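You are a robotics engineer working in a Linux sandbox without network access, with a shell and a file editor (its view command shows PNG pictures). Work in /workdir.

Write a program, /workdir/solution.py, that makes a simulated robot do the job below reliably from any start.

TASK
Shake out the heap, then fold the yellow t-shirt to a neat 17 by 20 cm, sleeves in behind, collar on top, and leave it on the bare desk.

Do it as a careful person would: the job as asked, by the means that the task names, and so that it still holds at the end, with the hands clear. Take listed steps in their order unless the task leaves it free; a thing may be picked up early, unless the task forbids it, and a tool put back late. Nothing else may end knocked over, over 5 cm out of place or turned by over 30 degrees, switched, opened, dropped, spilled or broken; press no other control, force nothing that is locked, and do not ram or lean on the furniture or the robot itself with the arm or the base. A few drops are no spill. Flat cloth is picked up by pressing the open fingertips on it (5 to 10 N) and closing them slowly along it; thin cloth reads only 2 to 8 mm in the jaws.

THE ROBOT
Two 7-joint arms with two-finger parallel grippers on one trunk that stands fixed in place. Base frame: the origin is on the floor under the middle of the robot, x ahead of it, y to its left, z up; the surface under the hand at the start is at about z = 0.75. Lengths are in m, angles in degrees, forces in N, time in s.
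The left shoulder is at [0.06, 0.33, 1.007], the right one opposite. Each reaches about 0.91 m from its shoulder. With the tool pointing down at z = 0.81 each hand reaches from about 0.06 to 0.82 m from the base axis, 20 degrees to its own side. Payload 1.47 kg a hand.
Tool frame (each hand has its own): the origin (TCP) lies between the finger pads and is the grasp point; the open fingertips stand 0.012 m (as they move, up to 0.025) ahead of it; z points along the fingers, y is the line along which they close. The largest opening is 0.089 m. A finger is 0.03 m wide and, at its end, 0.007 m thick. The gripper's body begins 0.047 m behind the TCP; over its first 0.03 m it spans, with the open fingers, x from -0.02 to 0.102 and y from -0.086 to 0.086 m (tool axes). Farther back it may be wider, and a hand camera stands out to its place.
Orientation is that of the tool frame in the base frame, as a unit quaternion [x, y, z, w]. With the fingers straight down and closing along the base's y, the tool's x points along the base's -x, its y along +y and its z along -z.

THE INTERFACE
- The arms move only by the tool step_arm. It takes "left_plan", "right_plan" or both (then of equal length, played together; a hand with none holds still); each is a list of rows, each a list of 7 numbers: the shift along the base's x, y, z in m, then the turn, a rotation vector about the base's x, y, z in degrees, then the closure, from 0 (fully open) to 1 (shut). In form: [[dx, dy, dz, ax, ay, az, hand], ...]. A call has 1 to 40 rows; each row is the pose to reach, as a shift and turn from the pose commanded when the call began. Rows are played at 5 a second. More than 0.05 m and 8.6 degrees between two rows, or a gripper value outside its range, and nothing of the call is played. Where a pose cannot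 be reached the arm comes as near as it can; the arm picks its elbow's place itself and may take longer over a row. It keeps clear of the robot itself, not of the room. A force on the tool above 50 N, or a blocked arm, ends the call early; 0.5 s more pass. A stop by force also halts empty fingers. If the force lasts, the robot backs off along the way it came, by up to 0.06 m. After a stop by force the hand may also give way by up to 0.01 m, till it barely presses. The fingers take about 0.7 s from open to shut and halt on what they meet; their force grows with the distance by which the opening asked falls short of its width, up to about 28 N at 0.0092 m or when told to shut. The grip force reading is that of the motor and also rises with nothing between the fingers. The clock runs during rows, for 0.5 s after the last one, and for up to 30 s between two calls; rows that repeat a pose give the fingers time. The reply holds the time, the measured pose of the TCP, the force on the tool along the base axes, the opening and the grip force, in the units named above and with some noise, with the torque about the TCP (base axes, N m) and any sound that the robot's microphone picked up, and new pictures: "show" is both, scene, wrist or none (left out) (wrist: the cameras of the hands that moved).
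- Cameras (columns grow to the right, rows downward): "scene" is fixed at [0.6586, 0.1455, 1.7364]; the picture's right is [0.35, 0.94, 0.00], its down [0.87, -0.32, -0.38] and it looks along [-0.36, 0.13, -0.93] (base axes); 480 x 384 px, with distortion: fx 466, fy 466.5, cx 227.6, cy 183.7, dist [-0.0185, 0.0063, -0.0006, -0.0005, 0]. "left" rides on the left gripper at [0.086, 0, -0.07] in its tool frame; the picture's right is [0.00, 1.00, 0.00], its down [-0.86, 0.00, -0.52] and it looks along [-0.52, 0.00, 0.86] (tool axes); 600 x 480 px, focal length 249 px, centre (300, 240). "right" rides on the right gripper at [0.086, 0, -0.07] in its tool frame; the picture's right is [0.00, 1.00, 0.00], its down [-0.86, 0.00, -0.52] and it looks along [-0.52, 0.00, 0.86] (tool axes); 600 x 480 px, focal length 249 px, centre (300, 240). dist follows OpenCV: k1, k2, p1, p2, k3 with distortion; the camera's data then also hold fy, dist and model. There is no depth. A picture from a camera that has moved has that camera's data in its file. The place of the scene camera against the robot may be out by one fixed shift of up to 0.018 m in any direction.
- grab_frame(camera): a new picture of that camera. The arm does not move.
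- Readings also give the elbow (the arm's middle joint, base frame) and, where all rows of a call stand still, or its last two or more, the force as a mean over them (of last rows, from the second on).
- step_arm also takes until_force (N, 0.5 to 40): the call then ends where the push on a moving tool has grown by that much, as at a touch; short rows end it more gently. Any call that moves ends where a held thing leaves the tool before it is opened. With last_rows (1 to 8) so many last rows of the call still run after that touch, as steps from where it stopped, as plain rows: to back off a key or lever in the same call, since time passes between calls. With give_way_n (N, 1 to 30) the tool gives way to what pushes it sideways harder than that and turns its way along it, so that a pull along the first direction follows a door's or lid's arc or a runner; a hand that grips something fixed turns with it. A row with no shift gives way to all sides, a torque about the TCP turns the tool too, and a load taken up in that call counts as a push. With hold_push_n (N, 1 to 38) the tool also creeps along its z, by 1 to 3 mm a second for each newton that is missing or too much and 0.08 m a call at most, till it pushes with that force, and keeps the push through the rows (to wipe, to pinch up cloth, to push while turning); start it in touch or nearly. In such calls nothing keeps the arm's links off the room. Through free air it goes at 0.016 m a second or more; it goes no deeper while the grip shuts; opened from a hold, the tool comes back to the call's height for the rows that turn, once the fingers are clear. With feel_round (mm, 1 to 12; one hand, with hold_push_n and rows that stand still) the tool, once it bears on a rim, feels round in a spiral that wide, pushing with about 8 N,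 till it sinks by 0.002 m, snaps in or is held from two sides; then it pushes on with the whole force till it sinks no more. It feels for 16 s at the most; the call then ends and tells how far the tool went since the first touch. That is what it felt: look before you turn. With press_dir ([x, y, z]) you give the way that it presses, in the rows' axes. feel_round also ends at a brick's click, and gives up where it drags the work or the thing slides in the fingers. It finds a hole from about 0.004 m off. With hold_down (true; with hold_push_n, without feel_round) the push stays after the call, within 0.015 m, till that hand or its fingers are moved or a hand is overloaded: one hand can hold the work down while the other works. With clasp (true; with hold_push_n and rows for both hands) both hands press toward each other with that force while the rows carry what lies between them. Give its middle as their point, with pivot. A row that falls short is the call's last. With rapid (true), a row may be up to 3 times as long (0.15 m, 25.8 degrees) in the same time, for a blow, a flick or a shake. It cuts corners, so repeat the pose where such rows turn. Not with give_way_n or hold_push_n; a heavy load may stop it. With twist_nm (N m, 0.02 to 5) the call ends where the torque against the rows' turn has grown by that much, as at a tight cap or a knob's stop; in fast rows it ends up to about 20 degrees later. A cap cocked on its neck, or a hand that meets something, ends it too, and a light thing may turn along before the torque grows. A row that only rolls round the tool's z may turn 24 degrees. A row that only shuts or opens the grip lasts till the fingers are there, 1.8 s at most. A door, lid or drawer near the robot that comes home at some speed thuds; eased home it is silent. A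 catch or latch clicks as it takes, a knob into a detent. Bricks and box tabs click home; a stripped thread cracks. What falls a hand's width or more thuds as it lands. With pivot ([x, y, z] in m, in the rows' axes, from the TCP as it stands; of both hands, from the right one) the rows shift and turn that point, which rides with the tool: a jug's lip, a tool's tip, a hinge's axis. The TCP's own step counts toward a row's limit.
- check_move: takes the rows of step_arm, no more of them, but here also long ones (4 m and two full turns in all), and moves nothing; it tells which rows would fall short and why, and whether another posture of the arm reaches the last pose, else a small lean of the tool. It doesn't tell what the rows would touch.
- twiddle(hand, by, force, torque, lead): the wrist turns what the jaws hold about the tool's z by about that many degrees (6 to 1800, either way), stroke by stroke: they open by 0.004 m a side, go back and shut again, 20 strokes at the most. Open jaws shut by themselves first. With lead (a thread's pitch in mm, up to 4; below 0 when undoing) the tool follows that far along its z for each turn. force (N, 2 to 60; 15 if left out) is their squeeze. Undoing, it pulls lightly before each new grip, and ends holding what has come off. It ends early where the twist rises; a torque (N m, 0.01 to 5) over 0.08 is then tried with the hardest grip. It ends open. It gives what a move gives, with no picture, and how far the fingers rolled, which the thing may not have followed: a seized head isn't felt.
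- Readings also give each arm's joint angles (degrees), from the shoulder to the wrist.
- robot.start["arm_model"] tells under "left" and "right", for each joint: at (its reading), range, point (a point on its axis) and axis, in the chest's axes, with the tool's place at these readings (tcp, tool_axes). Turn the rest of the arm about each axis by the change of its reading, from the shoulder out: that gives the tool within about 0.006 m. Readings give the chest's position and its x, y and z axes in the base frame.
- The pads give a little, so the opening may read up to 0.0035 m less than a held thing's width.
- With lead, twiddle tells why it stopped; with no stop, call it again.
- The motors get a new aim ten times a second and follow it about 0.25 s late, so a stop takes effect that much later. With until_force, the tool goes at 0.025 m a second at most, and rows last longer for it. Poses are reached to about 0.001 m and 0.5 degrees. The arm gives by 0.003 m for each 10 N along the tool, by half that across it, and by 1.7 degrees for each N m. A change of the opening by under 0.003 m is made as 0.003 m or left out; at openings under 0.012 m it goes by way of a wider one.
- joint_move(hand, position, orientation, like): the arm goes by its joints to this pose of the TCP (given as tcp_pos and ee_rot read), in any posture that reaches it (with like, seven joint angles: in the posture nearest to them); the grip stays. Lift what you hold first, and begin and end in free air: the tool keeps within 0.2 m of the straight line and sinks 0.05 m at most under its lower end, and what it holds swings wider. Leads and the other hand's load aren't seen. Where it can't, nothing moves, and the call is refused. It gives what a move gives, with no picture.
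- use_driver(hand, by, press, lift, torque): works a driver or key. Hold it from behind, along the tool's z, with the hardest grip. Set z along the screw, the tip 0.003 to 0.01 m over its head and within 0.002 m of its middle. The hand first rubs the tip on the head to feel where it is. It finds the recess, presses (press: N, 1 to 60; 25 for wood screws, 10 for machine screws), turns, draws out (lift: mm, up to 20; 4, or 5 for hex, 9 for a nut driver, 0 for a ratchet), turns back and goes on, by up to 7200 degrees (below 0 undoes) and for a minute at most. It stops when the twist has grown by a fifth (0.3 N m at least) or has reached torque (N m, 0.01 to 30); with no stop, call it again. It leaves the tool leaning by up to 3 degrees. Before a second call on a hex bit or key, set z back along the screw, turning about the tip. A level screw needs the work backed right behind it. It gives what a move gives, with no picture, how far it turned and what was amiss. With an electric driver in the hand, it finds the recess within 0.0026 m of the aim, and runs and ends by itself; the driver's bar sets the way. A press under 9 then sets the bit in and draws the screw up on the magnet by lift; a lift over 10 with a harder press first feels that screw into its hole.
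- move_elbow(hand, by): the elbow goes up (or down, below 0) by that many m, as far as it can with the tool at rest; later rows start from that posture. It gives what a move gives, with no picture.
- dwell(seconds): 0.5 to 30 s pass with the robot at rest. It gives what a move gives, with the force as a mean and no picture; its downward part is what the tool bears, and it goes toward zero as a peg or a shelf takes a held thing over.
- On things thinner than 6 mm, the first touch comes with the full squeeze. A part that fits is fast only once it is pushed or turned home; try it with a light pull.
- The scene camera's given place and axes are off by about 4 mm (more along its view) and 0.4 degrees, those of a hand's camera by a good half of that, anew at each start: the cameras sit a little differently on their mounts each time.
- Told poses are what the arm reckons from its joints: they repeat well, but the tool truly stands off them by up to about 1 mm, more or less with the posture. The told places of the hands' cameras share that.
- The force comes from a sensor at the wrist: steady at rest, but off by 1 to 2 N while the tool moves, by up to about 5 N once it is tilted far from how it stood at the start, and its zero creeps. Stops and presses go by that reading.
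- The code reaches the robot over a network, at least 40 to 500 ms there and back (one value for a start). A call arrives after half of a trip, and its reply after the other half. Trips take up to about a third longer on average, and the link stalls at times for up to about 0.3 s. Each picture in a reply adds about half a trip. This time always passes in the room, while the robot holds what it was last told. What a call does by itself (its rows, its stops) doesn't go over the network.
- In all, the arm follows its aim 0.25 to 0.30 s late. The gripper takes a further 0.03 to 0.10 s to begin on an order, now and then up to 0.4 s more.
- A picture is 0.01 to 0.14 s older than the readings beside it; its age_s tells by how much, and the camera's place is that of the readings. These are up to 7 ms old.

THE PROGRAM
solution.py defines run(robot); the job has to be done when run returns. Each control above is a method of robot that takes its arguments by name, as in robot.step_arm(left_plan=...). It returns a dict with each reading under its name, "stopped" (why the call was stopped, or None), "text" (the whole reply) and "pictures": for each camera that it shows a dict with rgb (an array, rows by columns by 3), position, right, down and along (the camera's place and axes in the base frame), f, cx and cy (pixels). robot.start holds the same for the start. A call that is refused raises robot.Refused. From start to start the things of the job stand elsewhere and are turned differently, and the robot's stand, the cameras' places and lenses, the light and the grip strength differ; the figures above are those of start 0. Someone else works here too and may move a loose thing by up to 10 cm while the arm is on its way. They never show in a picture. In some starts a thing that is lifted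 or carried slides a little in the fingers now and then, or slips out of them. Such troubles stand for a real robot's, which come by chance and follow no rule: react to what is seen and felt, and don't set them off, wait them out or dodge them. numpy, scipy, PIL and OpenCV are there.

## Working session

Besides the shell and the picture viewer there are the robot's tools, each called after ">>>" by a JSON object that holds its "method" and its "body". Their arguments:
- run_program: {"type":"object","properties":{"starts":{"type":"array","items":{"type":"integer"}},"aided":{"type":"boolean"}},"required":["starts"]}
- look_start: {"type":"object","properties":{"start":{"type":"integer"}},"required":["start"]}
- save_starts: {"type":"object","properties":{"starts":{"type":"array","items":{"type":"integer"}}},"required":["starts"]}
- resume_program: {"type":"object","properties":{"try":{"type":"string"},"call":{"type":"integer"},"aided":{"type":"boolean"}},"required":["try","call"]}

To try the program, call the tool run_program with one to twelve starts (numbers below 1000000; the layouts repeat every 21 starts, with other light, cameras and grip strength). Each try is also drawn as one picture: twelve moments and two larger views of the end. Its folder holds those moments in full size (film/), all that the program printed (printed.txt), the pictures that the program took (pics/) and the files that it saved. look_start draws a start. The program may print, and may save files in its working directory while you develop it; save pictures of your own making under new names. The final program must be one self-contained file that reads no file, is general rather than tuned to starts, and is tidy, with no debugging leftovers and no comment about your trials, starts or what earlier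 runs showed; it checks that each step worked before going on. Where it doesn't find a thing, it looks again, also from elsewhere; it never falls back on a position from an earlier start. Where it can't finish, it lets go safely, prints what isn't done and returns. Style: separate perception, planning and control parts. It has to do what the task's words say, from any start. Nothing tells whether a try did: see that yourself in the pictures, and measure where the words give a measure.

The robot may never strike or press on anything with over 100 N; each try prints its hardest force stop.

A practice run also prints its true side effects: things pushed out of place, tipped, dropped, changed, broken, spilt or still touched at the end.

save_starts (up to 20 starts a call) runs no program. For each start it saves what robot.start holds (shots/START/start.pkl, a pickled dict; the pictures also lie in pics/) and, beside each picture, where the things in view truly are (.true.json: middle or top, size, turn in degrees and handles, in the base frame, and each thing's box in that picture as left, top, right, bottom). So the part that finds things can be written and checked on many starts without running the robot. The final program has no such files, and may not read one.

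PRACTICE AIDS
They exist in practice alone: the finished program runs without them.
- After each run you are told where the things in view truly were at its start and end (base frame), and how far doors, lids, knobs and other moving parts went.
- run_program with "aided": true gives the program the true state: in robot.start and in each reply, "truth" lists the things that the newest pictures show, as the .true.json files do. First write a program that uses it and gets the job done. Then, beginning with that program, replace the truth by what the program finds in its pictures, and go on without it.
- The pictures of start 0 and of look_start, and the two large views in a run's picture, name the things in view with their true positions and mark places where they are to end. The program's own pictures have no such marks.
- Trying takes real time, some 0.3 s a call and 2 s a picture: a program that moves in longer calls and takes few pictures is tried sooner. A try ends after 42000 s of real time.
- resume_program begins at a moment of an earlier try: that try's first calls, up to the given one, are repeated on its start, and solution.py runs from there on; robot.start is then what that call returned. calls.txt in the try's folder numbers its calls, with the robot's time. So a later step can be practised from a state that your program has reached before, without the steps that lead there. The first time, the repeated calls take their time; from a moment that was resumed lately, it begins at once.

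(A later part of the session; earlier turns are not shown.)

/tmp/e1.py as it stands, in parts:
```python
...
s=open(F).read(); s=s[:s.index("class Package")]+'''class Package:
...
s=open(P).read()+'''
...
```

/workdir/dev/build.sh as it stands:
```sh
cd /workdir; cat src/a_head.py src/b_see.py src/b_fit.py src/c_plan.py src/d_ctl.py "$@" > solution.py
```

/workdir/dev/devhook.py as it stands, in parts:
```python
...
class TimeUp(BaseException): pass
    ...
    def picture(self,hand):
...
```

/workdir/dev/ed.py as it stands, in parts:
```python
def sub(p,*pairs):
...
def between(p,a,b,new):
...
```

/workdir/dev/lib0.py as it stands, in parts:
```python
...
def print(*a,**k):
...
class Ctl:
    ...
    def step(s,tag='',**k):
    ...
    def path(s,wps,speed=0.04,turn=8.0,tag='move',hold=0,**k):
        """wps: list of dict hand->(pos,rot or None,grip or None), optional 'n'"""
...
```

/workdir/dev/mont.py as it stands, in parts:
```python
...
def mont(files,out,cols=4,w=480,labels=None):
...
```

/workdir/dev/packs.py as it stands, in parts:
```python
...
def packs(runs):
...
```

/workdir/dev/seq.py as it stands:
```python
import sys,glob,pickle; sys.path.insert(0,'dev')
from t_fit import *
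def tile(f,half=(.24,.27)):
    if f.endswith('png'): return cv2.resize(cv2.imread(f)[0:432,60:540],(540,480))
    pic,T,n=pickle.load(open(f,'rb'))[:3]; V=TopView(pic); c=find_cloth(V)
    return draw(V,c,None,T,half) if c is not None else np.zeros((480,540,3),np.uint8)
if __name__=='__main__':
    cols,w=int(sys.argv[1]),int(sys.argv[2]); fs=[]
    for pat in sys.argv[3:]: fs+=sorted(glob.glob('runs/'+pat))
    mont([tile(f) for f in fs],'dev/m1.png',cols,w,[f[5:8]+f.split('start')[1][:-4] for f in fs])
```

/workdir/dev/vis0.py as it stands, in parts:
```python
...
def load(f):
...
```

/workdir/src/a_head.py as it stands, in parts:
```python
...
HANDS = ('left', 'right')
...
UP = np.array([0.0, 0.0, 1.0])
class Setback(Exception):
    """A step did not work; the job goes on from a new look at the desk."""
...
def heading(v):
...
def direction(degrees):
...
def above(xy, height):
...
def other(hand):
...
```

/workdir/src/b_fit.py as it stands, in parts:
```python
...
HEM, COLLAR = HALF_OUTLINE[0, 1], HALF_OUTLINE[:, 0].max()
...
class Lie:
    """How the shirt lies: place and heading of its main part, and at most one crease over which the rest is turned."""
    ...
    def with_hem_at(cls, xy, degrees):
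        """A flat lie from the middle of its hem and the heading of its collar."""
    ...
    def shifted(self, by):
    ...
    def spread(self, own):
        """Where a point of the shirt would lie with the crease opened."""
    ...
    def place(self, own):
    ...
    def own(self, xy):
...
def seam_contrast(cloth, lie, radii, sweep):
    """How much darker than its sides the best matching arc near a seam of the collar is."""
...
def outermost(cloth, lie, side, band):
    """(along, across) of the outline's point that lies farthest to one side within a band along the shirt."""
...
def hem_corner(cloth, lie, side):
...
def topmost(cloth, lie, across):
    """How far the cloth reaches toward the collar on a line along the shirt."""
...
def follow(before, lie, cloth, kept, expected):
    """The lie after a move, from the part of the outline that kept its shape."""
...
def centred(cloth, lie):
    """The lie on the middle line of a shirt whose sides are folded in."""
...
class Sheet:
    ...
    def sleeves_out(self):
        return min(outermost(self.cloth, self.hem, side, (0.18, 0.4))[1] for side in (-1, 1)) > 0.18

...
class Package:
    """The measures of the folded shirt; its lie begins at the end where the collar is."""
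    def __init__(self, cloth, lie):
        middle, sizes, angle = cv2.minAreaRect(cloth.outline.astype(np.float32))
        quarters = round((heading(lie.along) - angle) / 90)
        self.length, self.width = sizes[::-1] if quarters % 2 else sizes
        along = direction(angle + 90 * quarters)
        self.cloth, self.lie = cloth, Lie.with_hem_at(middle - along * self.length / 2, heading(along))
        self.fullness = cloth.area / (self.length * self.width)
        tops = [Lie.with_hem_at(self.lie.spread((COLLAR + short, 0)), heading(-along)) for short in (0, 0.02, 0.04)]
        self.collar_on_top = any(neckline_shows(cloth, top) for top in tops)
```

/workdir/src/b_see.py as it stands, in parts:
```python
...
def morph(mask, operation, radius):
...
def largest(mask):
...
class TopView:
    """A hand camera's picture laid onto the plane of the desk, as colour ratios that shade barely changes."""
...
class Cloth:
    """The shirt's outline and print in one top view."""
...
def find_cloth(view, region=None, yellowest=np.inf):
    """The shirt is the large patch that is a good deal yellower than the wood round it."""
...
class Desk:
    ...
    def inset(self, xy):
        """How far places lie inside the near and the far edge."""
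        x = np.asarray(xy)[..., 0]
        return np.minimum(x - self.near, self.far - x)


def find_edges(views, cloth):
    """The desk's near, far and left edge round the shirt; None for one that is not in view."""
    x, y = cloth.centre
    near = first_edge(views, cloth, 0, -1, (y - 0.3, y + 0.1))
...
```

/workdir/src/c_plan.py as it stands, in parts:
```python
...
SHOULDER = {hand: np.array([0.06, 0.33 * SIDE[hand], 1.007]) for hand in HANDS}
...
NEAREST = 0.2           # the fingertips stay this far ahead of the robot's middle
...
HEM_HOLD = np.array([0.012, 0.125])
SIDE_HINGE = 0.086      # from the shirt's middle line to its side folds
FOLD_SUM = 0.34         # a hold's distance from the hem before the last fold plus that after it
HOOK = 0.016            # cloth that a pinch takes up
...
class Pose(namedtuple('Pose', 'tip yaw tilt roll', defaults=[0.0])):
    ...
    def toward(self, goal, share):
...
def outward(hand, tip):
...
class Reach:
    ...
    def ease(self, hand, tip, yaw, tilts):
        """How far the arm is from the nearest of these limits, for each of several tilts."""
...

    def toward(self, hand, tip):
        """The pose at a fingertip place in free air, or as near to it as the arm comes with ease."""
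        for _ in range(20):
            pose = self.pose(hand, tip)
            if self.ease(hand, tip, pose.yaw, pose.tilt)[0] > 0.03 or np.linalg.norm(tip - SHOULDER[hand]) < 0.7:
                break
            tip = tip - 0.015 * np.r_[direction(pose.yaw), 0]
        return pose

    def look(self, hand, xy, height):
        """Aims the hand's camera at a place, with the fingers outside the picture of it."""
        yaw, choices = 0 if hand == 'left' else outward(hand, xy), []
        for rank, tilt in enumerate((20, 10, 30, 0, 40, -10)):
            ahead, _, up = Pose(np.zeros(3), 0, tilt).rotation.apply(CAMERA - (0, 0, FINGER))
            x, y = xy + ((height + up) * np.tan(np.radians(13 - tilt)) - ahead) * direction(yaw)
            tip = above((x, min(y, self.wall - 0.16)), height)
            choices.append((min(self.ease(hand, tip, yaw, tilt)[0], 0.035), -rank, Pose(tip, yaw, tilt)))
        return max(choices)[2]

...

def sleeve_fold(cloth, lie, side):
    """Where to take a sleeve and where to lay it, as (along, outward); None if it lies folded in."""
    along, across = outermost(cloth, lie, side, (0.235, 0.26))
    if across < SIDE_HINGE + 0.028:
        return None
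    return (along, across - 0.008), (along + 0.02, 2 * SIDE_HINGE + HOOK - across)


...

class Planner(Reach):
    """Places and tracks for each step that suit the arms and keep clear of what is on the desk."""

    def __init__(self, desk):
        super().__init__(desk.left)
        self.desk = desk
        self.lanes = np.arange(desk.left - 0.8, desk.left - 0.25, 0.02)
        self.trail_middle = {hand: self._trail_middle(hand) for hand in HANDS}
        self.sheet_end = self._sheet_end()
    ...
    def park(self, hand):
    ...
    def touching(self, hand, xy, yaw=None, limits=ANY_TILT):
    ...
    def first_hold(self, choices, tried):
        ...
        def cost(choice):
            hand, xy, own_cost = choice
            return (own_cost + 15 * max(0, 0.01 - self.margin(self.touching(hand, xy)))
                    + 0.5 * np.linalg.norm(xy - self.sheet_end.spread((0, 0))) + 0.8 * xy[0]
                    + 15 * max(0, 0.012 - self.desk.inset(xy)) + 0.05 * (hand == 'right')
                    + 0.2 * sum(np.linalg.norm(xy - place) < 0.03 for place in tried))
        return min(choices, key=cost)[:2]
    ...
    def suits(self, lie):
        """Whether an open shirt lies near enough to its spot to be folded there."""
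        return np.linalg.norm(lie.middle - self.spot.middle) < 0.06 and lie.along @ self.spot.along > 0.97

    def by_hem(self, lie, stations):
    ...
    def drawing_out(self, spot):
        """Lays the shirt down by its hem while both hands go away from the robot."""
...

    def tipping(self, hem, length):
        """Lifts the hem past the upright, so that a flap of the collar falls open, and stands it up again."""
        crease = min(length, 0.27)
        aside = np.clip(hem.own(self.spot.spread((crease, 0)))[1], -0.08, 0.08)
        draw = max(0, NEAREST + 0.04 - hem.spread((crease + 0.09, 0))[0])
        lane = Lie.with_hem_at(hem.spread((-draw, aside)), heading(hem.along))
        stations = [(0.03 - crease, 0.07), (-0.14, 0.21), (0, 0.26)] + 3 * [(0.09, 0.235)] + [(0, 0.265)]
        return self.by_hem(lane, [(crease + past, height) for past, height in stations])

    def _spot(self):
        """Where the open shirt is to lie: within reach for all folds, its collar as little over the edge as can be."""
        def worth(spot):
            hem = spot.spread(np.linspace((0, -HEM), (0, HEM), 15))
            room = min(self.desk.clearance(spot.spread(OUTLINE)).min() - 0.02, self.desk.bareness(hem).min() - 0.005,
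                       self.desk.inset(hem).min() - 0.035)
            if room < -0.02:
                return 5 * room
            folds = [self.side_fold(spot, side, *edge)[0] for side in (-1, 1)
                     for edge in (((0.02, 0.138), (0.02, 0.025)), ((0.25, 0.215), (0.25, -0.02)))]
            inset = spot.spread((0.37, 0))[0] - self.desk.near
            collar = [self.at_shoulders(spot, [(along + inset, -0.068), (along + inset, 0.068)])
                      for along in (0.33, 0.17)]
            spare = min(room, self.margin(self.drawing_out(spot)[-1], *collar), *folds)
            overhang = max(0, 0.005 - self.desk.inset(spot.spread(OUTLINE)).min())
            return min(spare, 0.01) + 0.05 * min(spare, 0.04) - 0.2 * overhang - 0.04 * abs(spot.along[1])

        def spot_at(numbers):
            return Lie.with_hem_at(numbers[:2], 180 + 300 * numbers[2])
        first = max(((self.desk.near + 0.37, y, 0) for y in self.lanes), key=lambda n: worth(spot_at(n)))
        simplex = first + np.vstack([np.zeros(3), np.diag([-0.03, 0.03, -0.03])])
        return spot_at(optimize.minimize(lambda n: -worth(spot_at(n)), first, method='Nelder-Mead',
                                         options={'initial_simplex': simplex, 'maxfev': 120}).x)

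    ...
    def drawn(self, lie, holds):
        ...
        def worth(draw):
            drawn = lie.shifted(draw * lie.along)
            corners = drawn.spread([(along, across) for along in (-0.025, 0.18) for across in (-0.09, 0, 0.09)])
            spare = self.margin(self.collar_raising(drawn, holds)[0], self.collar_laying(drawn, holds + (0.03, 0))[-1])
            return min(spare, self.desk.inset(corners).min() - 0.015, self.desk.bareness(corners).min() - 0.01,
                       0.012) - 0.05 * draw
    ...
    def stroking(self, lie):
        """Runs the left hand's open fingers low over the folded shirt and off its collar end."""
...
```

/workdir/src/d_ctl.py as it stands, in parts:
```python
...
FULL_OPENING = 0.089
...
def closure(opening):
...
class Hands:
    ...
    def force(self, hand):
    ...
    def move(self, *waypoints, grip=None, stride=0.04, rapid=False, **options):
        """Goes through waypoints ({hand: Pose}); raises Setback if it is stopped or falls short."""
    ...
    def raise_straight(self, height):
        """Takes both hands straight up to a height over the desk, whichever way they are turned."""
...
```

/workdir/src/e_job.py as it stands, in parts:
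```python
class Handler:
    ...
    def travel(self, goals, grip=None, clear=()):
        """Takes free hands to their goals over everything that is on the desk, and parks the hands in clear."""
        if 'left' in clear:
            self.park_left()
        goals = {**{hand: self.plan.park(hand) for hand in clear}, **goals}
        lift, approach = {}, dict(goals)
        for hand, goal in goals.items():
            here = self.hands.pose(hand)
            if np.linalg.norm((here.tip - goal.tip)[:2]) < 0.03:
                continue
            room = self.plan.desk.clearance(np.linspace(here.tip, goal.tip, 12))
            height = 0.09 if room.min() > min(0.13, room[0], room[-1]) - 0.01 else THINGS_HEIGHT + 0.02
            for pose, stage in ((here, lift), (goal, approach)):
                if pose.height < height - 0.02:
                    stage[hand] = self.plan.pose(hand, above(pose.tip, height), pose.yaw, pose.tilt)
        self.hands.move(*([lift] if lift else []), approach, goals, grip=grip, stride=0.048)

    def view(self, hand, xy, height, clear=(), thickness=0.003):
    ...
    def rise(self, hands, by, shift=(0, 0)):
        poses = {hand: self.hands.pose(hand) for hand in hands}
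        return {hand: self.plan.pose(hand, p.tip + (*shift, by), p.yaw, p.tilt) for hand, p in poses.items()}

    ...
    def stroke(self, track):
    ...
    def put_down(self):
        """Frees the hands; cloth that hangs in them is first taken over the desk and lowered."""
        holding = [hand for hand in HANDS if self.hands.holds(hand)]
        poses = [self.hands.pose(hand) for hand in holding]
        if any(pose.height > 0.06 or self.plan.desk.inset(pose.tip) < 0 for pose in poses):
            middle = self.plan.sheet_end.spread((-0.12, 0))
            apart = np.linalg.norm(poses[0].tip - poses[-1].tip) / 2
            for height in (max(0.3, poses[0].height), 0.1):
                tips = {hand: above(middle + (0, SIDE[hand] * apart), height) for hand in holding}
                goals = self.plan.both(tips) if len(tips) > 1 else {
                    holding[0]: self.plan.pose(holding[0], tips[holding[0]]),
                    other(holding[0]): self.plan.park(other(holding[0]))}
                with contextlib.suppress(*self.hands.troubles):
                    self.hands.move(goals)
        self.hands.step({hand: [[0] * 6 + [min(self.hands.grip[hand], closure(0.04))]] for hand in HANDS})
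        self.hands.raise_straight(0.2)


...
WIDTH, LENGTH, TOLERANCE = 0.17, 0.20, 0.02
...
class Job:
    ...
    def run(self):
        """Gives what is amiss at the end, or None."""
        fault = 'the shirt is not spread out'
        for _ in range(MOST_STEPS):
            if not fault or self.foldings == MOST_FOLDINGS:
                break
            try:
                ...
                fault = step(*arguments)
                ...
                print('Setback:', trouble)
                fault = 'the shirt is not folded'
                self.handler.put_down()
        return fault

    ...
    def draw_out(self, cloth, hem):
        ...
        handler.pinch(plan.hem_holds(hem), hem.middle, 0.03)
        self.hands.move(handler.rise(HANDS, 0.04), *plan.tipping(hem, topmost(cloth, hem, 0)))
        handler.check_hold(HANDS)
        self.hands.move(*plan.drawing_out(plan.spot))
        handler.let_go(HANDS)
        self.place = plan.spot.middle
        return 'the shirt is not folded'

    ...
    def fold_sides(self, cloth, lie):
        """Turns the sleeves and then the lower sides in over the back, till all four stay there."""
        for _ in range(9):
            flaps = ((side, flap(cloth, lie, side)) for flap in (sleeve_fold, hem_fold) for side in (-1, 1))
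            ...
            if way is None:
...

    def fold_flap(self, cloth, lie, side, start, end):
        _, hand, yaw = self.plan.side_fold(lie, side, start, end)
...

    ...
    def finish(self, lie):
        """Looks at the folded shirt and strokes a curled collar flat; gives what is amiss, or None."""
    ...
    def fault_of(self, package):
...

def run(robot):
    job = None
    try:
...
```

```bash
cd /workdir
PYTHONPATH=dev python3 - <<'E'
from ed import *
between('src/c_plan.py','    def toward(self, hand, tip):','    def look(self','''    def toward(self, hand, tip, yaw=None, tilt=0, spare=0.03):
        """The pose at a fingertip place in free air, or as near to it as the arm comes with so much to spare."""
        for _ in range(30):
            pose = self.pose(hand, tip, yaw, tilt)
            if self.ease(hand, tip, pose.yaw, pose.tilt)[0] > spare or np.linalg.norm(tip - SHOULDER[hand]) < 0.65:
                break
            tip = tip - 0.01 * np.r_[direction(outward(hand, tip)), 0]
        return pose

''')
between('src/c_plan.py','def sleeve_fold','class Planner','''def sleeve_fold(cloth, lie, side, again):
    """Where to take a sleeve and where to lay it, as (along, outward); None if it has stayed folded in."""
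    along, across = outermost(cloth, lie, side, (0.235, 0.26))
    if again and across < SIDE_HINGE + 0.026:
        return None
    return (along, across - 0.008), (along + 0.02, 2 * SIDE_HINGE + HOOK - across)


def hem_fold(cloth, lie, side, again):
    """The same for a lower side; its corner, which the sleeve has drawn up, is laid back on the hem."""
    drawn_up, jut = hem_corner(cloth, lie, side)
    if again and jut < SIDE_HINGE + 0.028:
        along, across = outermost(cloth, lie, side, (0.02, 0.12))
        return ((along, across - 0.008), (along, 2 * SIDE_HINGE - across)) if across > SIDE_HINGE + 0.012 else None
    along, across = outermost(cloth, lie, side, max(0.05, drawn_up + 0.025) + np.array([0, 0.01]))
    return (along, across - 0.008), (along - max(0, drawn_up - 0.005), 2 * SIDE_HINGE + HOOK - HEM)


''')
sub('src/c_plan.py','SIDE_HINGE = 0.086','SIDE_HINGE = 0.088','FOLD_SUM = 0.34 ','FOLD_SUM = 0.343',
'''                    + 0.2 * sum(np''','''                    + 15 * max(0, 0.22 - np.linalg.norm(xy - self.park(other(hand)).tip[:2]))
                    + 0.2 * sum(np''',
'holds + (0.03, 0))[-1]','holds + (0.05, 0))[-1]')
between('src/c_plan.py','    def tipping(self','    def _spot','''    def tipping(self, hem, length):
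        """Lifts the hem past the upright, so that a flap of the collar falls open; gives that and the lie to follow."""
        crease = min(length, 0.27)
        aside = np.clip(hem.own(self.spot.spread((crease, 0)))[1], -0.08, 0.08)
        draw = max(0, NEAREST + 0.025 - hem.spread((crease + 0.09, 0))[0])
        lane = Lie.with_hem_at(hem.spread((-draw, aside)), heading(hem.along))
        stations = [(0.03 - crease, 0.07), (-0.14, 0.21), (0, 0.26)] + 3 * [(0.09, 0.235)] + [(0, 0.265)]
        beyond = min(draw, 0.03) - self.spot.own(lane.spread((0, 0)))[0]
        beyond = max(0, min(beyond, self.desk.inset(self.spot.spread((0, 0))) - 0.02, 0.055))
        return (self.by_hem(lane, [(crease + past, height) for past, height in stations]),
                self.spot.shifted(-beyond * self.spot.along))

''')
sub('src/c_plan.py','self.spot.middle) < 0.06 and','self.spot.middle) < 0.075 and')
sub('src/b_fit.py','for side in (-1, 1)) > 0.18','for side in (-1, 1)) > 0.168')
sub('src/e_job.py',
'''        return {hand: self.plan.pose(hand, p.tip + (*shift, by), p.yaw, p.tilt) for hand, p in poses.items()}''',
'''        return {hand: self.plan.toward(hand, p.tip + (*shift, by), p.yaw, p.tilt, 0.015) for hand, p in poses.items()}''',
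'''        self.hands.raise_straight(0.2)
''','''        for hand in HANDS:
            with contextlib.suppress(*self.hands.troubles):
                self.hands.move(self.rise([hand], max(0, 0.2 - self.hands.pose(hand).height)))
''',
'''self.plan.pose(hand, above(pose.tip, height), pose.yaw, pose.tilt)''','''self.plan.toward(hand, above(pose.tip, height), pose.yaw, pose.tilt, 0.015)''',
'''                fault = 'the shirt is not folded'
''','''                fault, self.sided = 'the shirt is not folded', False
''',
'''        self.hands.move(handler.rise(HANDS, 0.04), *plan.tipping(hem, topmost(cloth, hem, 0)))
''','''        tipping, spot = plan.tipping(hem, topmost(cloth, hem, 0))
        self.hands.move(handler.rise(HANDS, 0.04), *tipping)
''','drawing_out(plan.spot))','drawing_out(spot))','self.place = plan.spot.middle','self.place = spot.middle')
between('src/e_job.py','        for _ in range(9):','    def fold_flap','''        flaps, turned = [(flap, side) for flap in (sleeve_fold, hem_fold) for side in (-1, 1)], set()
        for _ in range(9):
            ways = ((flap, side, flap(cloth, lie, side, (flap, side) in turned)) for flap, side in flaps)
            flap, side, way = next((way for way in ways if way[2]), (None, None, None))
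            if way is None:
                return cloth, centred(cloth, lie)
            cloth, lie = self.fold_flap(cloth, lie, side, *way)
            turned.add((flap, side))
        raise Setback('a side of the shirt does not stay folded')

''')
E
cat > dev/variants.py <<'E'
import numpy as np
from devhook import log
LIMIT=300
def setup(G,n,run):
    G['MOST_FOLDINGS']=1
    return run
def resumed(G,job,run):
    globals().update({k:v for k,v in G.items() if k not in('log','setup','resumed','run')})
    H,P,hd=job.hands,job.plan,job.handler
    def state(tag,xy,stereo=True):
        c=hd.look(xy,.3,.012); T=H.robot.shirt; p=Package(c,P.spot)
        print(tag,'top',T['top_z'],'neck',T['neck'][2],'c',T['centre'],'%.3f %.3f'%(p.width,p.length))
        if stereo:
            for dy in (-.05,.05):
                H.move({'left':P.look('left',c.centre+(0,dy),.2)}); H.picture('left')
        return p
    def pat(lie,own,opening,yaw,force):
        pose=P.touching('left',lie.spread(own),heading(-lie.along)+yaw)['left']
        hd.travel({'left':pose.shifted(.05*UP)},closure(opening))
        H.move({'left':pose.shifted(-.015*UP)},until_force=force,stride=.014)
    def go():
        p=state('start',hd.look(P.spot.middle,.32).centre)
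        for a in (.02,.05,.08,.11,.14,.17):
            pat(p.lie,(a,0),.07,0,3); H.move(hd.rise(['left'],.05))
        p=state('pats',p.cloth.centre)
        for ac in (-.04,.04):
            pat(p.lie,(.075,ac),.02,-90,1)
            d=-p.lie.along
            H.step({'left':[[*(d*(w-.02)/2),.002-.012*(w/.089)**2,0,0,0,closure(w)] for w in np.linspace(.03,.089,7)]})
            H.move(hd.rise(['left'],.05))
        p=state('spread',p.cloth.centre)
    job.run=go
E
sh dev/build.sh src/e_job.py dev/wrap.py; grep -n 'LOOK 16' runs/027_start634/log.txt; tail -4 runs/027_start634/calls.txt | cut -c1-100; python3 dev/t_fake.py 8 19 2>&1 | tail -8 | cut -c1-200
```

```text
171:LOOK 16 X call 138
137 263.9 s step_arm
138 264.0 s grab_frame
139 265.8 s joint_move
140 266.8 s step_arm
8 sim 259 cpu 9 []
Traceback (most recent call last):
  File "/workdir/dev/t_fake.py", line 29, in <module>
    F=Fake(n); script(F); t=time.time()
  File "/workdir/dev/fake.py", line 10, in __init__
    s.start=pickle.load(open(f'/workdir/shots/{n}/start.pkl','rb')); s.r=dict(s.start); s.c=np.array(CEN[n]); s.M={h:S.ArmModel(s.start,h) for h in S.HANDS}
                                                                                                     ~~~^^^
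KeyError: 19
```

>>> {"method": "resume_program", "body": {"try": "027_start634", "call": 138, "aided": true}}

```text
start 634: the program ran to its end; ended at 339 s after 49 calls; force stops 0; side effects: none; picture: runs/028_start634/film.png
truly, at the start (base frame, m): bare desk top [0.665, -0.156, 0.75], turned -90.0 degrees; yellow t-shirt middle [0.593, 0.358, 0.784], its own corners (two of the hem, then the upper outer ends) [[0.495, 0.33, 0.753], [0.587, 0.323, 0.751], [0.659, 0.283, 0.754], [0.563, 0.455, 0.751]], the middle of its top edge [0.689, 0.395, 0.761], 23% lying open
truly, at the end (base frame, m): bare desk top [0.665, -0.156, 0.75], turned -90.0 degrees; yellow t-shirt middle [0.64, 0.068, 0.762], its own corners (two of the hem, then the upper outer ends) [[0.736, 0.088, 0.76], [0.725, 0.05, 0.763], [0.653, 0.122, 0.761], [0.664, 0.03, 0.765]], the middle of its top edge [0.715, 0.073, 0.762], 26% lying open
start top 0.803 neck 0.782 c [0.64, 0.068, 0.765] 0.161 0.192
pats top 0.781 neck 0.762 c [0.639, 0.068, 0.762] 0.167 0.196
spread top 0.781 neck 0.762 c [0.64, 0.068, 0.762] 0.172 0.196
Done: the shirt lies folded on the desk.
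```

```bash
cd /workdir; python3 - <<'E'
import sys,glob,pickle; sys.path.insert(0,'dev')
from seq import *
ims=[];L=[]
for f in sorted(glob.glob('runs/028*/look*.pkl'))[1::3]:
    pic,T,n=pickle.load(open(f,'rb')); V=TopView(pic,.012); c=find_cloth(V)
    ims.append(cv2.resize(draw(V,c,None,T,(.125,.125)),None,fx=2,fy=2,interpolation=cv2.INTER_CUBIC)); L.append(f[-17:])
mont(ims,'dev/m1.png',3,450,L)
E
grep -A0 'move l:' runs/028*/log.txt | awk '{print $1,$3,$5,$6,$7,$8,$9,$10,$11}' | sed -n 5,22p
```

```text
#5 t=269.4 l:[0.554, 0.0177, 0.9732] F[-0.1, -0.8, -0.2] w0.0889
--        
#7 t=270.7 l:[0.5549, 0.1175, 0.9723] F[-0.4, -0.8, 0.1] w0.0889
--        
#9 t=273.4 l:[0.7306, 0.0784, 0.8277] F[-0.4, -1.1, 0.2] w0.0699
#10 t=276.6 l:[0.7309, 0.0791, 0.7756] F[0.2, -0.2, 1.4] w0.0699
#11 t=277.6 l:[0.7291, 0.0797, 0.8235] F[-0.1, -0.3, -0.4] w0.0699
#12 t=279.1 l:[0.6971, 0.0748, 0.8254] F[-0.3, -1.0, -0.3] w0.0699
#13 t=282.1 l:[0.6989, 0.0739, 0.7795] F[-0.9, -0.4, 2.3] w0.0699
#14 t=283.1 l:[0.6961, 0.0738, 0.8286] F[-0.3, -0.6, 0.1] w0.0699
#15 t=284.9 l:[0.6675, 0.0709, 0.8249] F[-0.2, -0.8, 0.1] w0.0699
#16 t=287.6 l:[0.6688, 0.0707, 0.7816] F[-0.4, -0.9, 2.0] w0.0699
#17 t=288.6 l:[0.6674, 0.0717, 0.8301] F[-0.3, -0.5, -0.2] w0.0699
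#18 t=289.6 l:[0.638, 0.0663, 0.826] F[-0.4, -0.5, 0.2] w0.0699
#19 t=292.4 l:[0.6385, 0.0664, 0.7827] F[-0.6, -1.0, 2.0] w0.0699
#20 t=293.6 l:[0.6384, 0.0669, 0.832] F[0.0, -0.9, 0.1] w0.0699
#21 t=294.8 l:[0.6081, 0.0623, 0.8267] F[-0.2, -1.0, 0.5] w0.0699
#22 t=297.6 l:[0.608, 0.0641, 0.7807] F[-0.8, -1.1, 2.7] w0.0699
```

View /workdir/dev/m1.png

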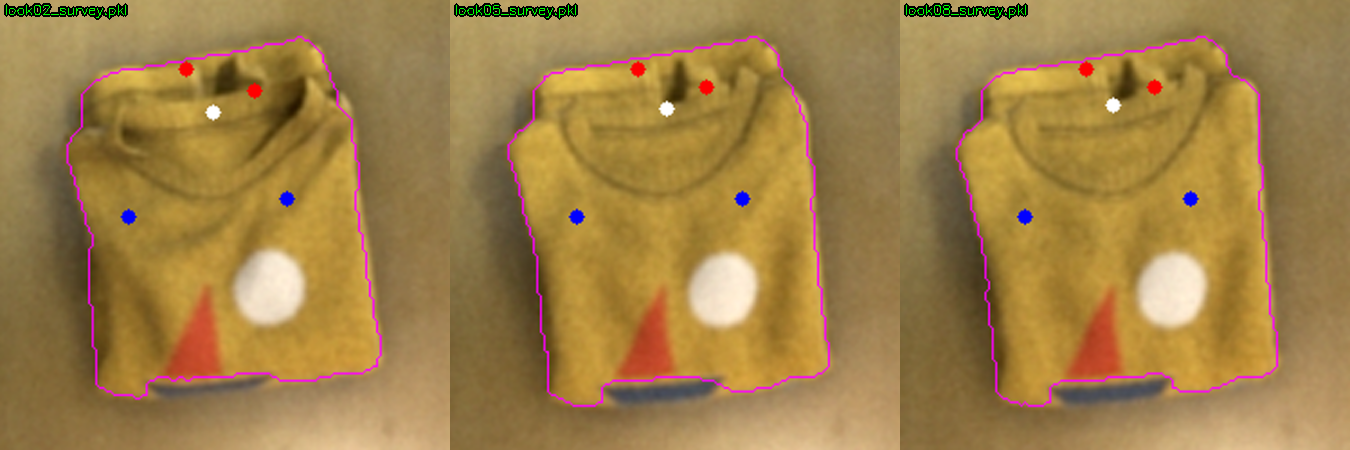

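```bash
cd /workdir
PYTHONPATH=dev python3 - <<'E'
from ed import *
between('src/c_plan.py','    def stroking(self',None,'''    def on_package(self, lie, own, turn=0):
        """The left hand on the folded shirt, its jaws across it or turned from there."""
        return self.touching('left', lie.spread(own), heading(-lie.along) + turn)['left']
''')
between('src/e_job.py','    def stroke(self','    def put_down','''    def touch(self, pose, opening, force):
        """Brings the left hand's fingertips down on the cloth till they press with a force."""
        self.travel({'left': pose.shifted(0.055 * UP)}, closure(opening))
        self.hands.move({'left': pose.shifted(-0.015 * UP)}, until_force=force, stride=0.014)

    def pat(self, pose):
        self.touch(pose, 0.075, 3)
        self.hands.move(self.rise(['left'], 0.065))

    def smooth(self, pose, way):
        """One finger holds the cloth down while the other is opened along it."""
        self.touch(pose, 0.02, 1)
        self.hands.step({'left': [[*(0.6 * (opening - 0.02) * way), 0.002 - 0.012 * (opening / FULL_OPENING) ** 2,
                                   0, 0, 0, closure(opening)] for opening in np.linspace(0.03, FULL_OPENING, 7)]})
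        self.hands.move(self.rise(['left'], 0.08))

    def slide(self, xy, shift):
        """Moves the whole shirt along the desk under the left hand's fingertips."""
        self.touch(self.plan.touching('left', xy + shift)['left'].shifted((*-shift, 0)), 0.03, 1.5)
        self.hands.move({'left': self.hands.pose('left').shifted((*shift, 0))}, stride=0.015,
                        hold_push_n=3, press_dir=[0, 0, -1])
        self.hands.move(self.rise(['left'], 0.08))

''')
between('src/e_job.py','    def finish(self','    def fault_of','''    def finish(self, lie):
        """Smooths the collar out and pats the folded shirt flat; gives what is amiss then, or None."""
        plan, handler = self.plan, self.handler
        package = Package(handler.look(self.place, 0.3, 0.012), lie)
        for _ in range(2):
            for across in (-0.04, 0.04):
                with contextlib.suppress(Setback):
                    handler.smooth(plan.on_package(package.lie, (0.085, across), -90), -package.lie.along)
            for along in np.linspace(package.length - 0.025, 0.025, 5):
                with contextlib.suppress(Setback):
                    handler.pat(plan.on_package(package.lie, (along, 0)))
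            package = Package(handler.look(package.cloth.centre, 0.3, 0.012), lie)
            if package.collar_on_top:
                break
        return self.fault_of(package)

''')
between('src/b_fit.py','        middle, sizes, angle =','        quarters','''        view = cloth.view
        inked = (view.redness < np.median(view.redness[cloth.mask]) - 0.25) & (cloth.field.field < 0.018)
        cloth = Cloth(view, largest(morph(cloth.mask | inked, cv2.MORPH_CLOSE, 0.006)), inked)
        middle, sizes, angle = cv2.minAreaRect(cloth.outline.astype(np.float32))
''')
E
cat > dev/variants.py <<'E'
import numpy as np
from devhook import log
LIMIT=300
def setup(G,n,run):
    G['MOST_FOLDINGS']=1
    return run
def resumed(G,job,run):
    def go():
        job.place=job.handler.look(job.plan.spot.middle,.32).centre
        return job.finish(job.plan.spot)
    job.run=go
E
sh dev/build.sh src/e_job.py dev/wrap.py; python3 dev/packs.py 027,028 300 | cut -c1-140; grep -n 'LOOK 17' runs/026_start605/log.txt
```

```text
027 630/16 top 0.794 neck 0.774 open 0.23 [0.145 0.166 0.14  0.182] [0.154 0.182 0.915] True
027 634/16 top 0.803 neck 0.782 open 0.25 [0.184 0.134 0.17  0.158] [0.163 0.191 0.894] True
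027 635/16 top 0.801 neck 0.772 open 0.28 [0.174 0.162 0.194 0.159] [0.175 0.197 0.915] False
027 635/18 top 0.785 neck 0.756 open 0.27 [0.175 0.169 0.174 0.165] [0.179 0.188 0.904] False
027 640/16 top 0.798 neck 0.759 open 0.25 [0.179 0.154 0.163 0.149] [0.162 0.192 0.901] False
027 640/18 top 0.795 neck 0.756 open 0.25 [0.159 0.154 0.157 0.18 ] [0.165 0.19  0.887] False
027 640/20 top 0.794 neck 0.755 open 0.25 [0.157 0.155 0.157 0.179] [0.171 0.189 0.889] False
027 641/15 top 0.801 neck 0.767 open 0.27 [0.194 0.154 0.163 0.157] [0.167 0.197 0.925] False
027 641/17 top 0.797 neck 0.763 open 0.26 [0.163 0.16  0.157 0.181] [0.169 0.195 0.871] False
027 641/19 top 0.796 neck 0.77 open 0.25 [0.156 0.158 0.157 0.18 ] [0.173 0.193 0.829] False
027 644/14 top 0.791 neck 0.755 open 0.27 [0.155 0.17  0.173 0.18 ] [0.172 0.189 0.932] False
027 644/16 top 0.788 neck 0.756 open 0.27 [0.162 0.165 0.173 0.179] [0.175 0.187 0.928] False
027 644/18 top 0.79 neck 0.738 open 0.23 [0.155 0.124 0.17  0.176] [0.178 0.181 0.757] False
028 634/01 top 0.803 neck 0.782 open 0.25 [0.184 0.134 0.17  0.158] [0.163 0.191 0.906] True
028 634/02 top 0.803 neck 0.782 open 0.25 [0.184 0.134 0.17  0.158] [0.161 0.192 0.91 ] True
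028 634/03 top 0.803 neck 0.782 open 0.25 [0.184 0.134 0.17  0.158] [0.163 0.192 0.896] True
028 634/04 top 0.803 neck 0.782 open 0.25 [0.184 0.134 0.17  0.158] [0.164 0.192 0.909] True
028 634/05 top 0.781 neck 0.762 open 0.26 [0.187 0.134 0.177 0.156] [0.167 0.196 0.897] True
028 634/06 top 0.781 neck 0.762 open 0.26 [0.187 0.134 0.177 0.156] [0.171 0.196 0.878] True
028 634/07 top 0.781 neck 0.762 open 0.26 [0.187 0.134 0.177 0.156] [0.166 0.195 0.904] True
028 634/08 top 0.781 neck 0.762 open 0.26 [0.187 0.134 0.177 0.156] [0.172 0.196 0.874] True
028 634/09 top 0.781 neck 0.762 open 0.26 [0.187 0.134 0.177 0.156] [0.175 0.196 0.86 ] True
028 634/10 top 0.781 neck 0.762 open 0.26 [0.187 0.134 0.177 0.156] [0.17  0.195 0.892] True
199:LOOK 17 X call 164
```

```bash
cd /workdir; cat > dev/t_neck2.py <<'E'
import sys; sys.path.insert(0,'dev')
from packs import *
for name,c,T in packs(sys.argv[1]):
    p=Package(c,Lie([*c.centre,np.pi])); al=p.lie.along
    def val(widths,sweep,shorts=(0,.02,.04),asides=(0,)):
        return round(1e3*max(seam_contrast(p.cloth,Lie.with_hem_at(p.lie.spread((COLLAR+s,a)),heading(-al)),(.065,w),sweep) for s in shorts for w in widths for a in asides))
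    print(name,'top',T['top_z'],'neck',T['neck'][2],val((.056,),55),val((.038,.044,.05,.056,.062),55),val((.038,.044,.05,.056,.062),65),val((.038,.044,.05,.056,.062),65,asides=(-.012,.012)),'print',round(c.print_area*1e4,1))
E
python3 dev/t_neck2.py 018,02
```

```text
018 525/16 top 0.792 neck 0.785 -37 30 2 16 print 7.6
020 536/07 top 0.796 neck 0.752 75 75 69 69 print 21.9
021 536/05 top 0.796 neck 0.779 -25 -22 -13 -8 print 9.2
023 536/05 top 0.8 neck 0.759 56 59 49 49 print 8.6
024 536/04 top 0.789 neck 0.764 57 60 53 53 print 8.5
026 588/17 top 0.804 neck 0.789 -25 13 3 3 print 9.6
026 598/16 top 0.797 neck 0.765 58 58 57 57 print 10.2
026 605/17 top 0.812 neck 0.787 2 139 -3 -3 print 9.2
026 610/19 top 0.81 neck 0.792 -21 -6 -16 -16 print 8.2
027 630/16 top 0.794 neck 0.774 53 53 45 45 print 10.2
027 634/16 top 0.803 neck 0.782 46 46 31 31 print 9.8
027 635/16 top 0.801 neck 0.772 25 26 25 25 print 9.0
027 635/18 top 0.785 neck 0.756 24 24 26 26 print 8.8
027 640/16 top 0.798 neck 0.759 15 50 32 32 print 10.2
027 640/18 top 0.795 neck 0.756 22 41 37 37 print 9.5
027 640/20 top 0.794 neck 0.755 11 20 19 19 print 9.0
027 641/15 top 0.801 neck 0.767 24 24 19 21 print 9.6
027 641/17 top 0.797 neck 0.763 5 7 -4 -4 print 9.4
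027 641/19 top 0.796 neck 0.77 9 17 9 9 print 9.4
027 644/14 top 0.791 neck 0.755 -1 56 43 43 print 8.1
027 644/16 top 0.788 neck 0.756 -16 19 15 15 print 8.0
027 644/18 top 0.79 neck 0.738 -20 -17 -16 -16 print 7.2
028 634/01 top 0.803 neck 0.782 34 36 25 25 print 9.6
028 634/02 top 0.803 neck 0.782 43 43 30 30 print 9.6
028 634/03 top 0.803 neck 0.782 45 45 31 31 print 9.9
028 634/04 top 0.803 neck 0.782 40 40 32 32 print 9.9
028 634/05 top 0.781 neck 0.762 62 62 62 62 print 9.2
028 634/06 top 0.781 neck 0.762 69 69 69 69 print 8.9
028 634/07 top 0.781 neck 0.762 60 60 60 60 print 9.4
028 634/08 top 0.781 neck 0.762 49 49 49 49 print 9.2
028 634/09 top 0.781 neck 0.762 57 57 66 66 print 8.9
028 634/10 top 0.781 neck 0.762 57 57 61 61 print 9.4
```

>>> {"method": "resume_program", "body": {"try": "026_start605", "call": 164, "aided": true}}

```text
start 605: the program ran to its end; ended at 447 s after 56 calls; force stops 0; side effects: none; picture: runs/029_start605/film.png
truly, at the start (base frame, m): bare desk top [0.665, -0.056, 0.75], turned -90.0 degrees; yellow t-shirt middle [0.616, 0.407, 0.784], its own corners (two of the hem, then the upper outer ends) [[0.524, 0.363, 0.753], [0.616, 0.371, 0.751], [0.693, 0.344, 0.754], [0.57, 0.498, 0.751]], the middle of its top edge [0.705, 0.459, 0.761], 23% lying open
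truly, at the end (base frame, m): bare desk top [0.665, -0.056, 0.75], turned -90.0 degrees; yellow t-shirt middle [0.674, 0.201, 0.762], its own corners (two of the hem, then the upper outer ends) [[0.762, 0.188, 0.759], [0.724, 0.158, 0.762], [0.71, 0.223, 0.763], [0.672, 0.171, 0.761]], the middle of its top edge [0.75, 0.174, 0.756], 28% lying open
Folded to 18.0 by 19.1 cm.
Done: the shirt lies folded on the desk.
```

```bash
cd /workdir; python3 dev/packs.py 029 400 | cut -c1-140; python3 dev/t_neck2.py 029
```

```text
029 605/01 top 0.812 neck 0.787 open 0.27 [0.147 0.172 0.171 0.18 ] [0.176 0.189 0.916] False
029 605/02 top 0.812 neck 0.787 open 0.27 [0.147 0.172 0.171 0.18 ] [0.176 0.189 0.92 ] False
029 605/03 top 0.789 neck 0.759 open 0.27 [0.156 0.175 0.169 0.174] [0.174 0.191 0.942] False
029 605/04 top 0.782 neck 0.756 open 0.28 [0.171 0.175 0.17  0.161] [0.18  0.191 0.926] True
029 605/01 top 0.812 neck 0.787 -22 9 -20 -14 print 9.1
029 605/02 top 0.812 neck 0.787 -20 15 -16 -14 print 9.3
029 605/03 top 0.789 neck 0.759 -38 29 19 19 print 9.2
029 605/04 top 0.782 neck 0.756 29 69 65 65 print 9.2
```

View /workdir/dev/m1.png

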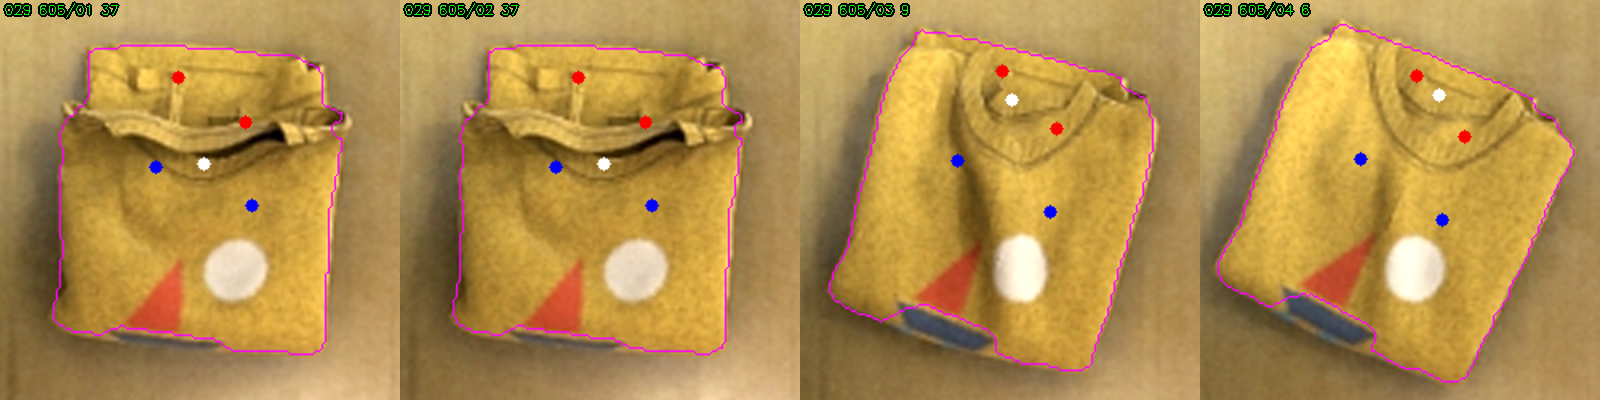

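```bash
cd /workdir
PYTHONPATH=dev python3 - <<'E'
from ed import *
between('src/e_job.py','    def finish(self','def run(robot)','''    def finish(self, lie):
        """Makes the folded shirt lie flat and well inside the bare desk; gives what is amiss then, or None."""
        desk, patted = self.plan.desk, False
        for rounds_left in (3, 2, 1, 0):
            package = Package(self.handler.look(self.place, 0.3, 0.012), lie)
            self.place, placed = package.cloth.centre, desk.room_round(package.cloth.outline) > 0.01
            if (placed and patted and package.collar_on_top) or not rounds_left:
                break
            if placed:
                self.flatten(package)
                patted = True
            else:
                self.place = np.array([desk.near + 0.18, self.place[1]])
                self.handler.slide(package.cloth.centre, self.place - package.cloth.centre)
        return self.fault_of(package)

    def flatten(self, package):
        """Smooths a raised collar out and pats the folded shirt down from its fold to its collar."""
        plan, handler, lie = self.plan, self.handler, package.lie
        for across in () if package.collar_on_top else (-0.04, 0.04):
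            with contextlib.suppress(Setback):
                handler.smooth(plan.on_package(lie, (0.085, across), -90), -lie.along)
        for own in zip(np.linspace(package.length - 0.025, 0.025, 6), 3 * (-0.018, 0.018)):
            with contextlib.suppress(Setback):
                handler.pat(plan.on_package(lie, own))

    def fault_of(self, package):
        print(f'Folded to {100 * package.width:.1f} by {100 * package.length:.1f} cm.')
        if max(abs(package.width - WIDTH), abs(package.length - LENGTH)) > TOLERANCE or package.fullness < 0.85:
            return 'the folded shirt is not a neat 17 by 20 cm'
        if not package.collar_on_top:
            return 'the collar does not lie flat on top'
        if self.plan.desk.room_round(package.cloth.outline) < 0:
            return 'the folded shirt is not on the bare desk'
        return None


''')
sub('src/b_see.py','''        return np.minimum(x - self.near, self.far - x)
''','''        return np.minimum(x - self.near, self.far - x)

    def room_round(self, outline):
        """How much bare desk there is at least round an outline."""
        return min(self.inset(outline).min(), self.bareness(outline).min())
''')
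between('src/b_fit.py','        self.collar_on_top =',None,'''        self.collar_on_top = any(seam_contrast(cloth, top, (0.065, half_width), 65) > 0.015
                                 for top in tops for half_width in np.arange(0.038, 0.063, 0.006))
''')
E
cat > dev/variants.py <<'E'
import numpy as np
from devhook import log
LIMIT=650
def setup(G,n,run):
    Job=G['Job']
    if run==30 and n in (651,654,665) and not hasattr(Job,'_fo'):
        Job._fo=Job.fault_of
        Job.fault_of=lambda s,p: Job._fo(s,p) or ('forced' if s.foldings==1 else None)
    return run
def resumed(G,job,run):
    pass
E
sh dev/build.sh src/e_job.py dev/wrap.py; cat dev/t_fake.py | head -40; python3 dev/t_fake.py 8 10 2>&1 | tail -8 | cut -c1-200
```

```text
import sys,os,time; sys.path.insert(0,'/workdir/dev')
from fake import *
from solution import OUTLINE,Lie,resample,heading
R=resample(OUTLINE,300); O={n:getattr(S.Handler,n) for n in ('view','look','lay_over','slide','lay','let_go')}
def script(F):
    st=dict(n=0,own=R.copy(),lie=None)
    def view(h,hand,xy,height,clear=(),*a):
        if not clear:
            t=h.hands.pose(S.other(hand)).tip[:2]; d=np.array([0,S.SIDE[hand]*.38]); F.poly=np.array([t,t+d/2+(.07,0),t+d,t+d/2-(.07,0)])
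        return O['view'](h,hand,xy,height,clear,*a)
    def let_go(h,hands,*a):
        O['let_go'](h,hands,*a); P=h.plan; st['n']+=1
        def creased(l): q=l.spread(R); b=l.beyond(q); cut=q-np.maximum(b,0)[:,None]*l.normal; return [cut,l.mirrored(q-np.minimum(b,0)[:,None]*l.normal)]
        if st['n']==1:
            e=P.sheet_end.spread((0,0)); F.poly=creased(Lie([e[0]+.05,e[1]-.01,np.radians(-55),np.pi,-e[0]+.02]))
        elif st['n']==2:
            l=Lie.with_hem_at(P.sleeves_end.spread((-.255,0)),heading(P.sleeves_end.along)); F.poly=creased(Lie([*l.numbers,l.numbers[2],l.spread((.27,0))@l.along]))
        elif st['n']==3: st['lie']=P.spot; F.poly=P.spot.spread(R)
    def lay_over(h,track,*a):
        poses={k:h.hands.pose(k) for k in track[0]}
        O['lay_over'](h,track,*a); l=st['lie']; o=st['own']
        if len(poses)==2:
            c=np.mean([p.tip[:2] for p in track[-1].values()],0); F.poly=Lie.with_hem_at(c-.02*l.along,heading(l.along)).spread(np.clip(o,-1,(.2,1))); F.ink=c+.1*l.along+.02*np.array([(1,1),(1,-1),(-1,-1),(-1,1)]); return
        a,b=l.own(list(poses.values())[0].tip[:2]); m=(o[:,1]*b>0)&((o[:,0]>.17) if a>.15 else (o[:,0]<=.17)); o[m,1]=np.clip(o[m,1],-.087,.087); F.poly=l.spread(o)
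    def slide(h,xy,shift): O['slide'](h,xy,shift); st['lie']=Lie(st['lie'].numbers+(*shift,0)); F.poly=F.poly+shift
    for f in (view,let_go,lay_over,slide): setattr(S.Handler,f.__name__,f)
for i,n in enumerate(map(int,sys.argv[1:])):
    d=f'/tmp/f/000_start{n+21*i}'; os.makedirs(d,exist_ok=True); os.chdir(d); open('log.txt','w')
    F=Fake(n); script(F); t=time.time()
    S.run(F); print(n,'sim %.0f cpu %.0f'%(F.r['time_s'],time.time()-t),F.faults[:4]); os.system('grep -E "^(STEP|PRINT Set)" log.txt | cut -d" " -f2 | tr "\\n" " "; echo; grep -A30 Traceback log.txt | tail -8')
shake_out lay_by_sleeves draw_out fold fold_flap fold_flap fold_flap fold_flap fold_across shake_out shake_out shake_out shake_out shake_out 
shake_out lay_by_sleeves draw_out fold fold_flap fold_flap fold_flap fold_flap fold_across shake_out shake_out shake_out shake_out shake_out shake_out 
Folded to 17.0 by 19.4 cm.
time up
8 sim 695 cpu 18 []
Folded to 17.2 by 21.4 cm.
time up
10 sim 703 cpu 19 []
```

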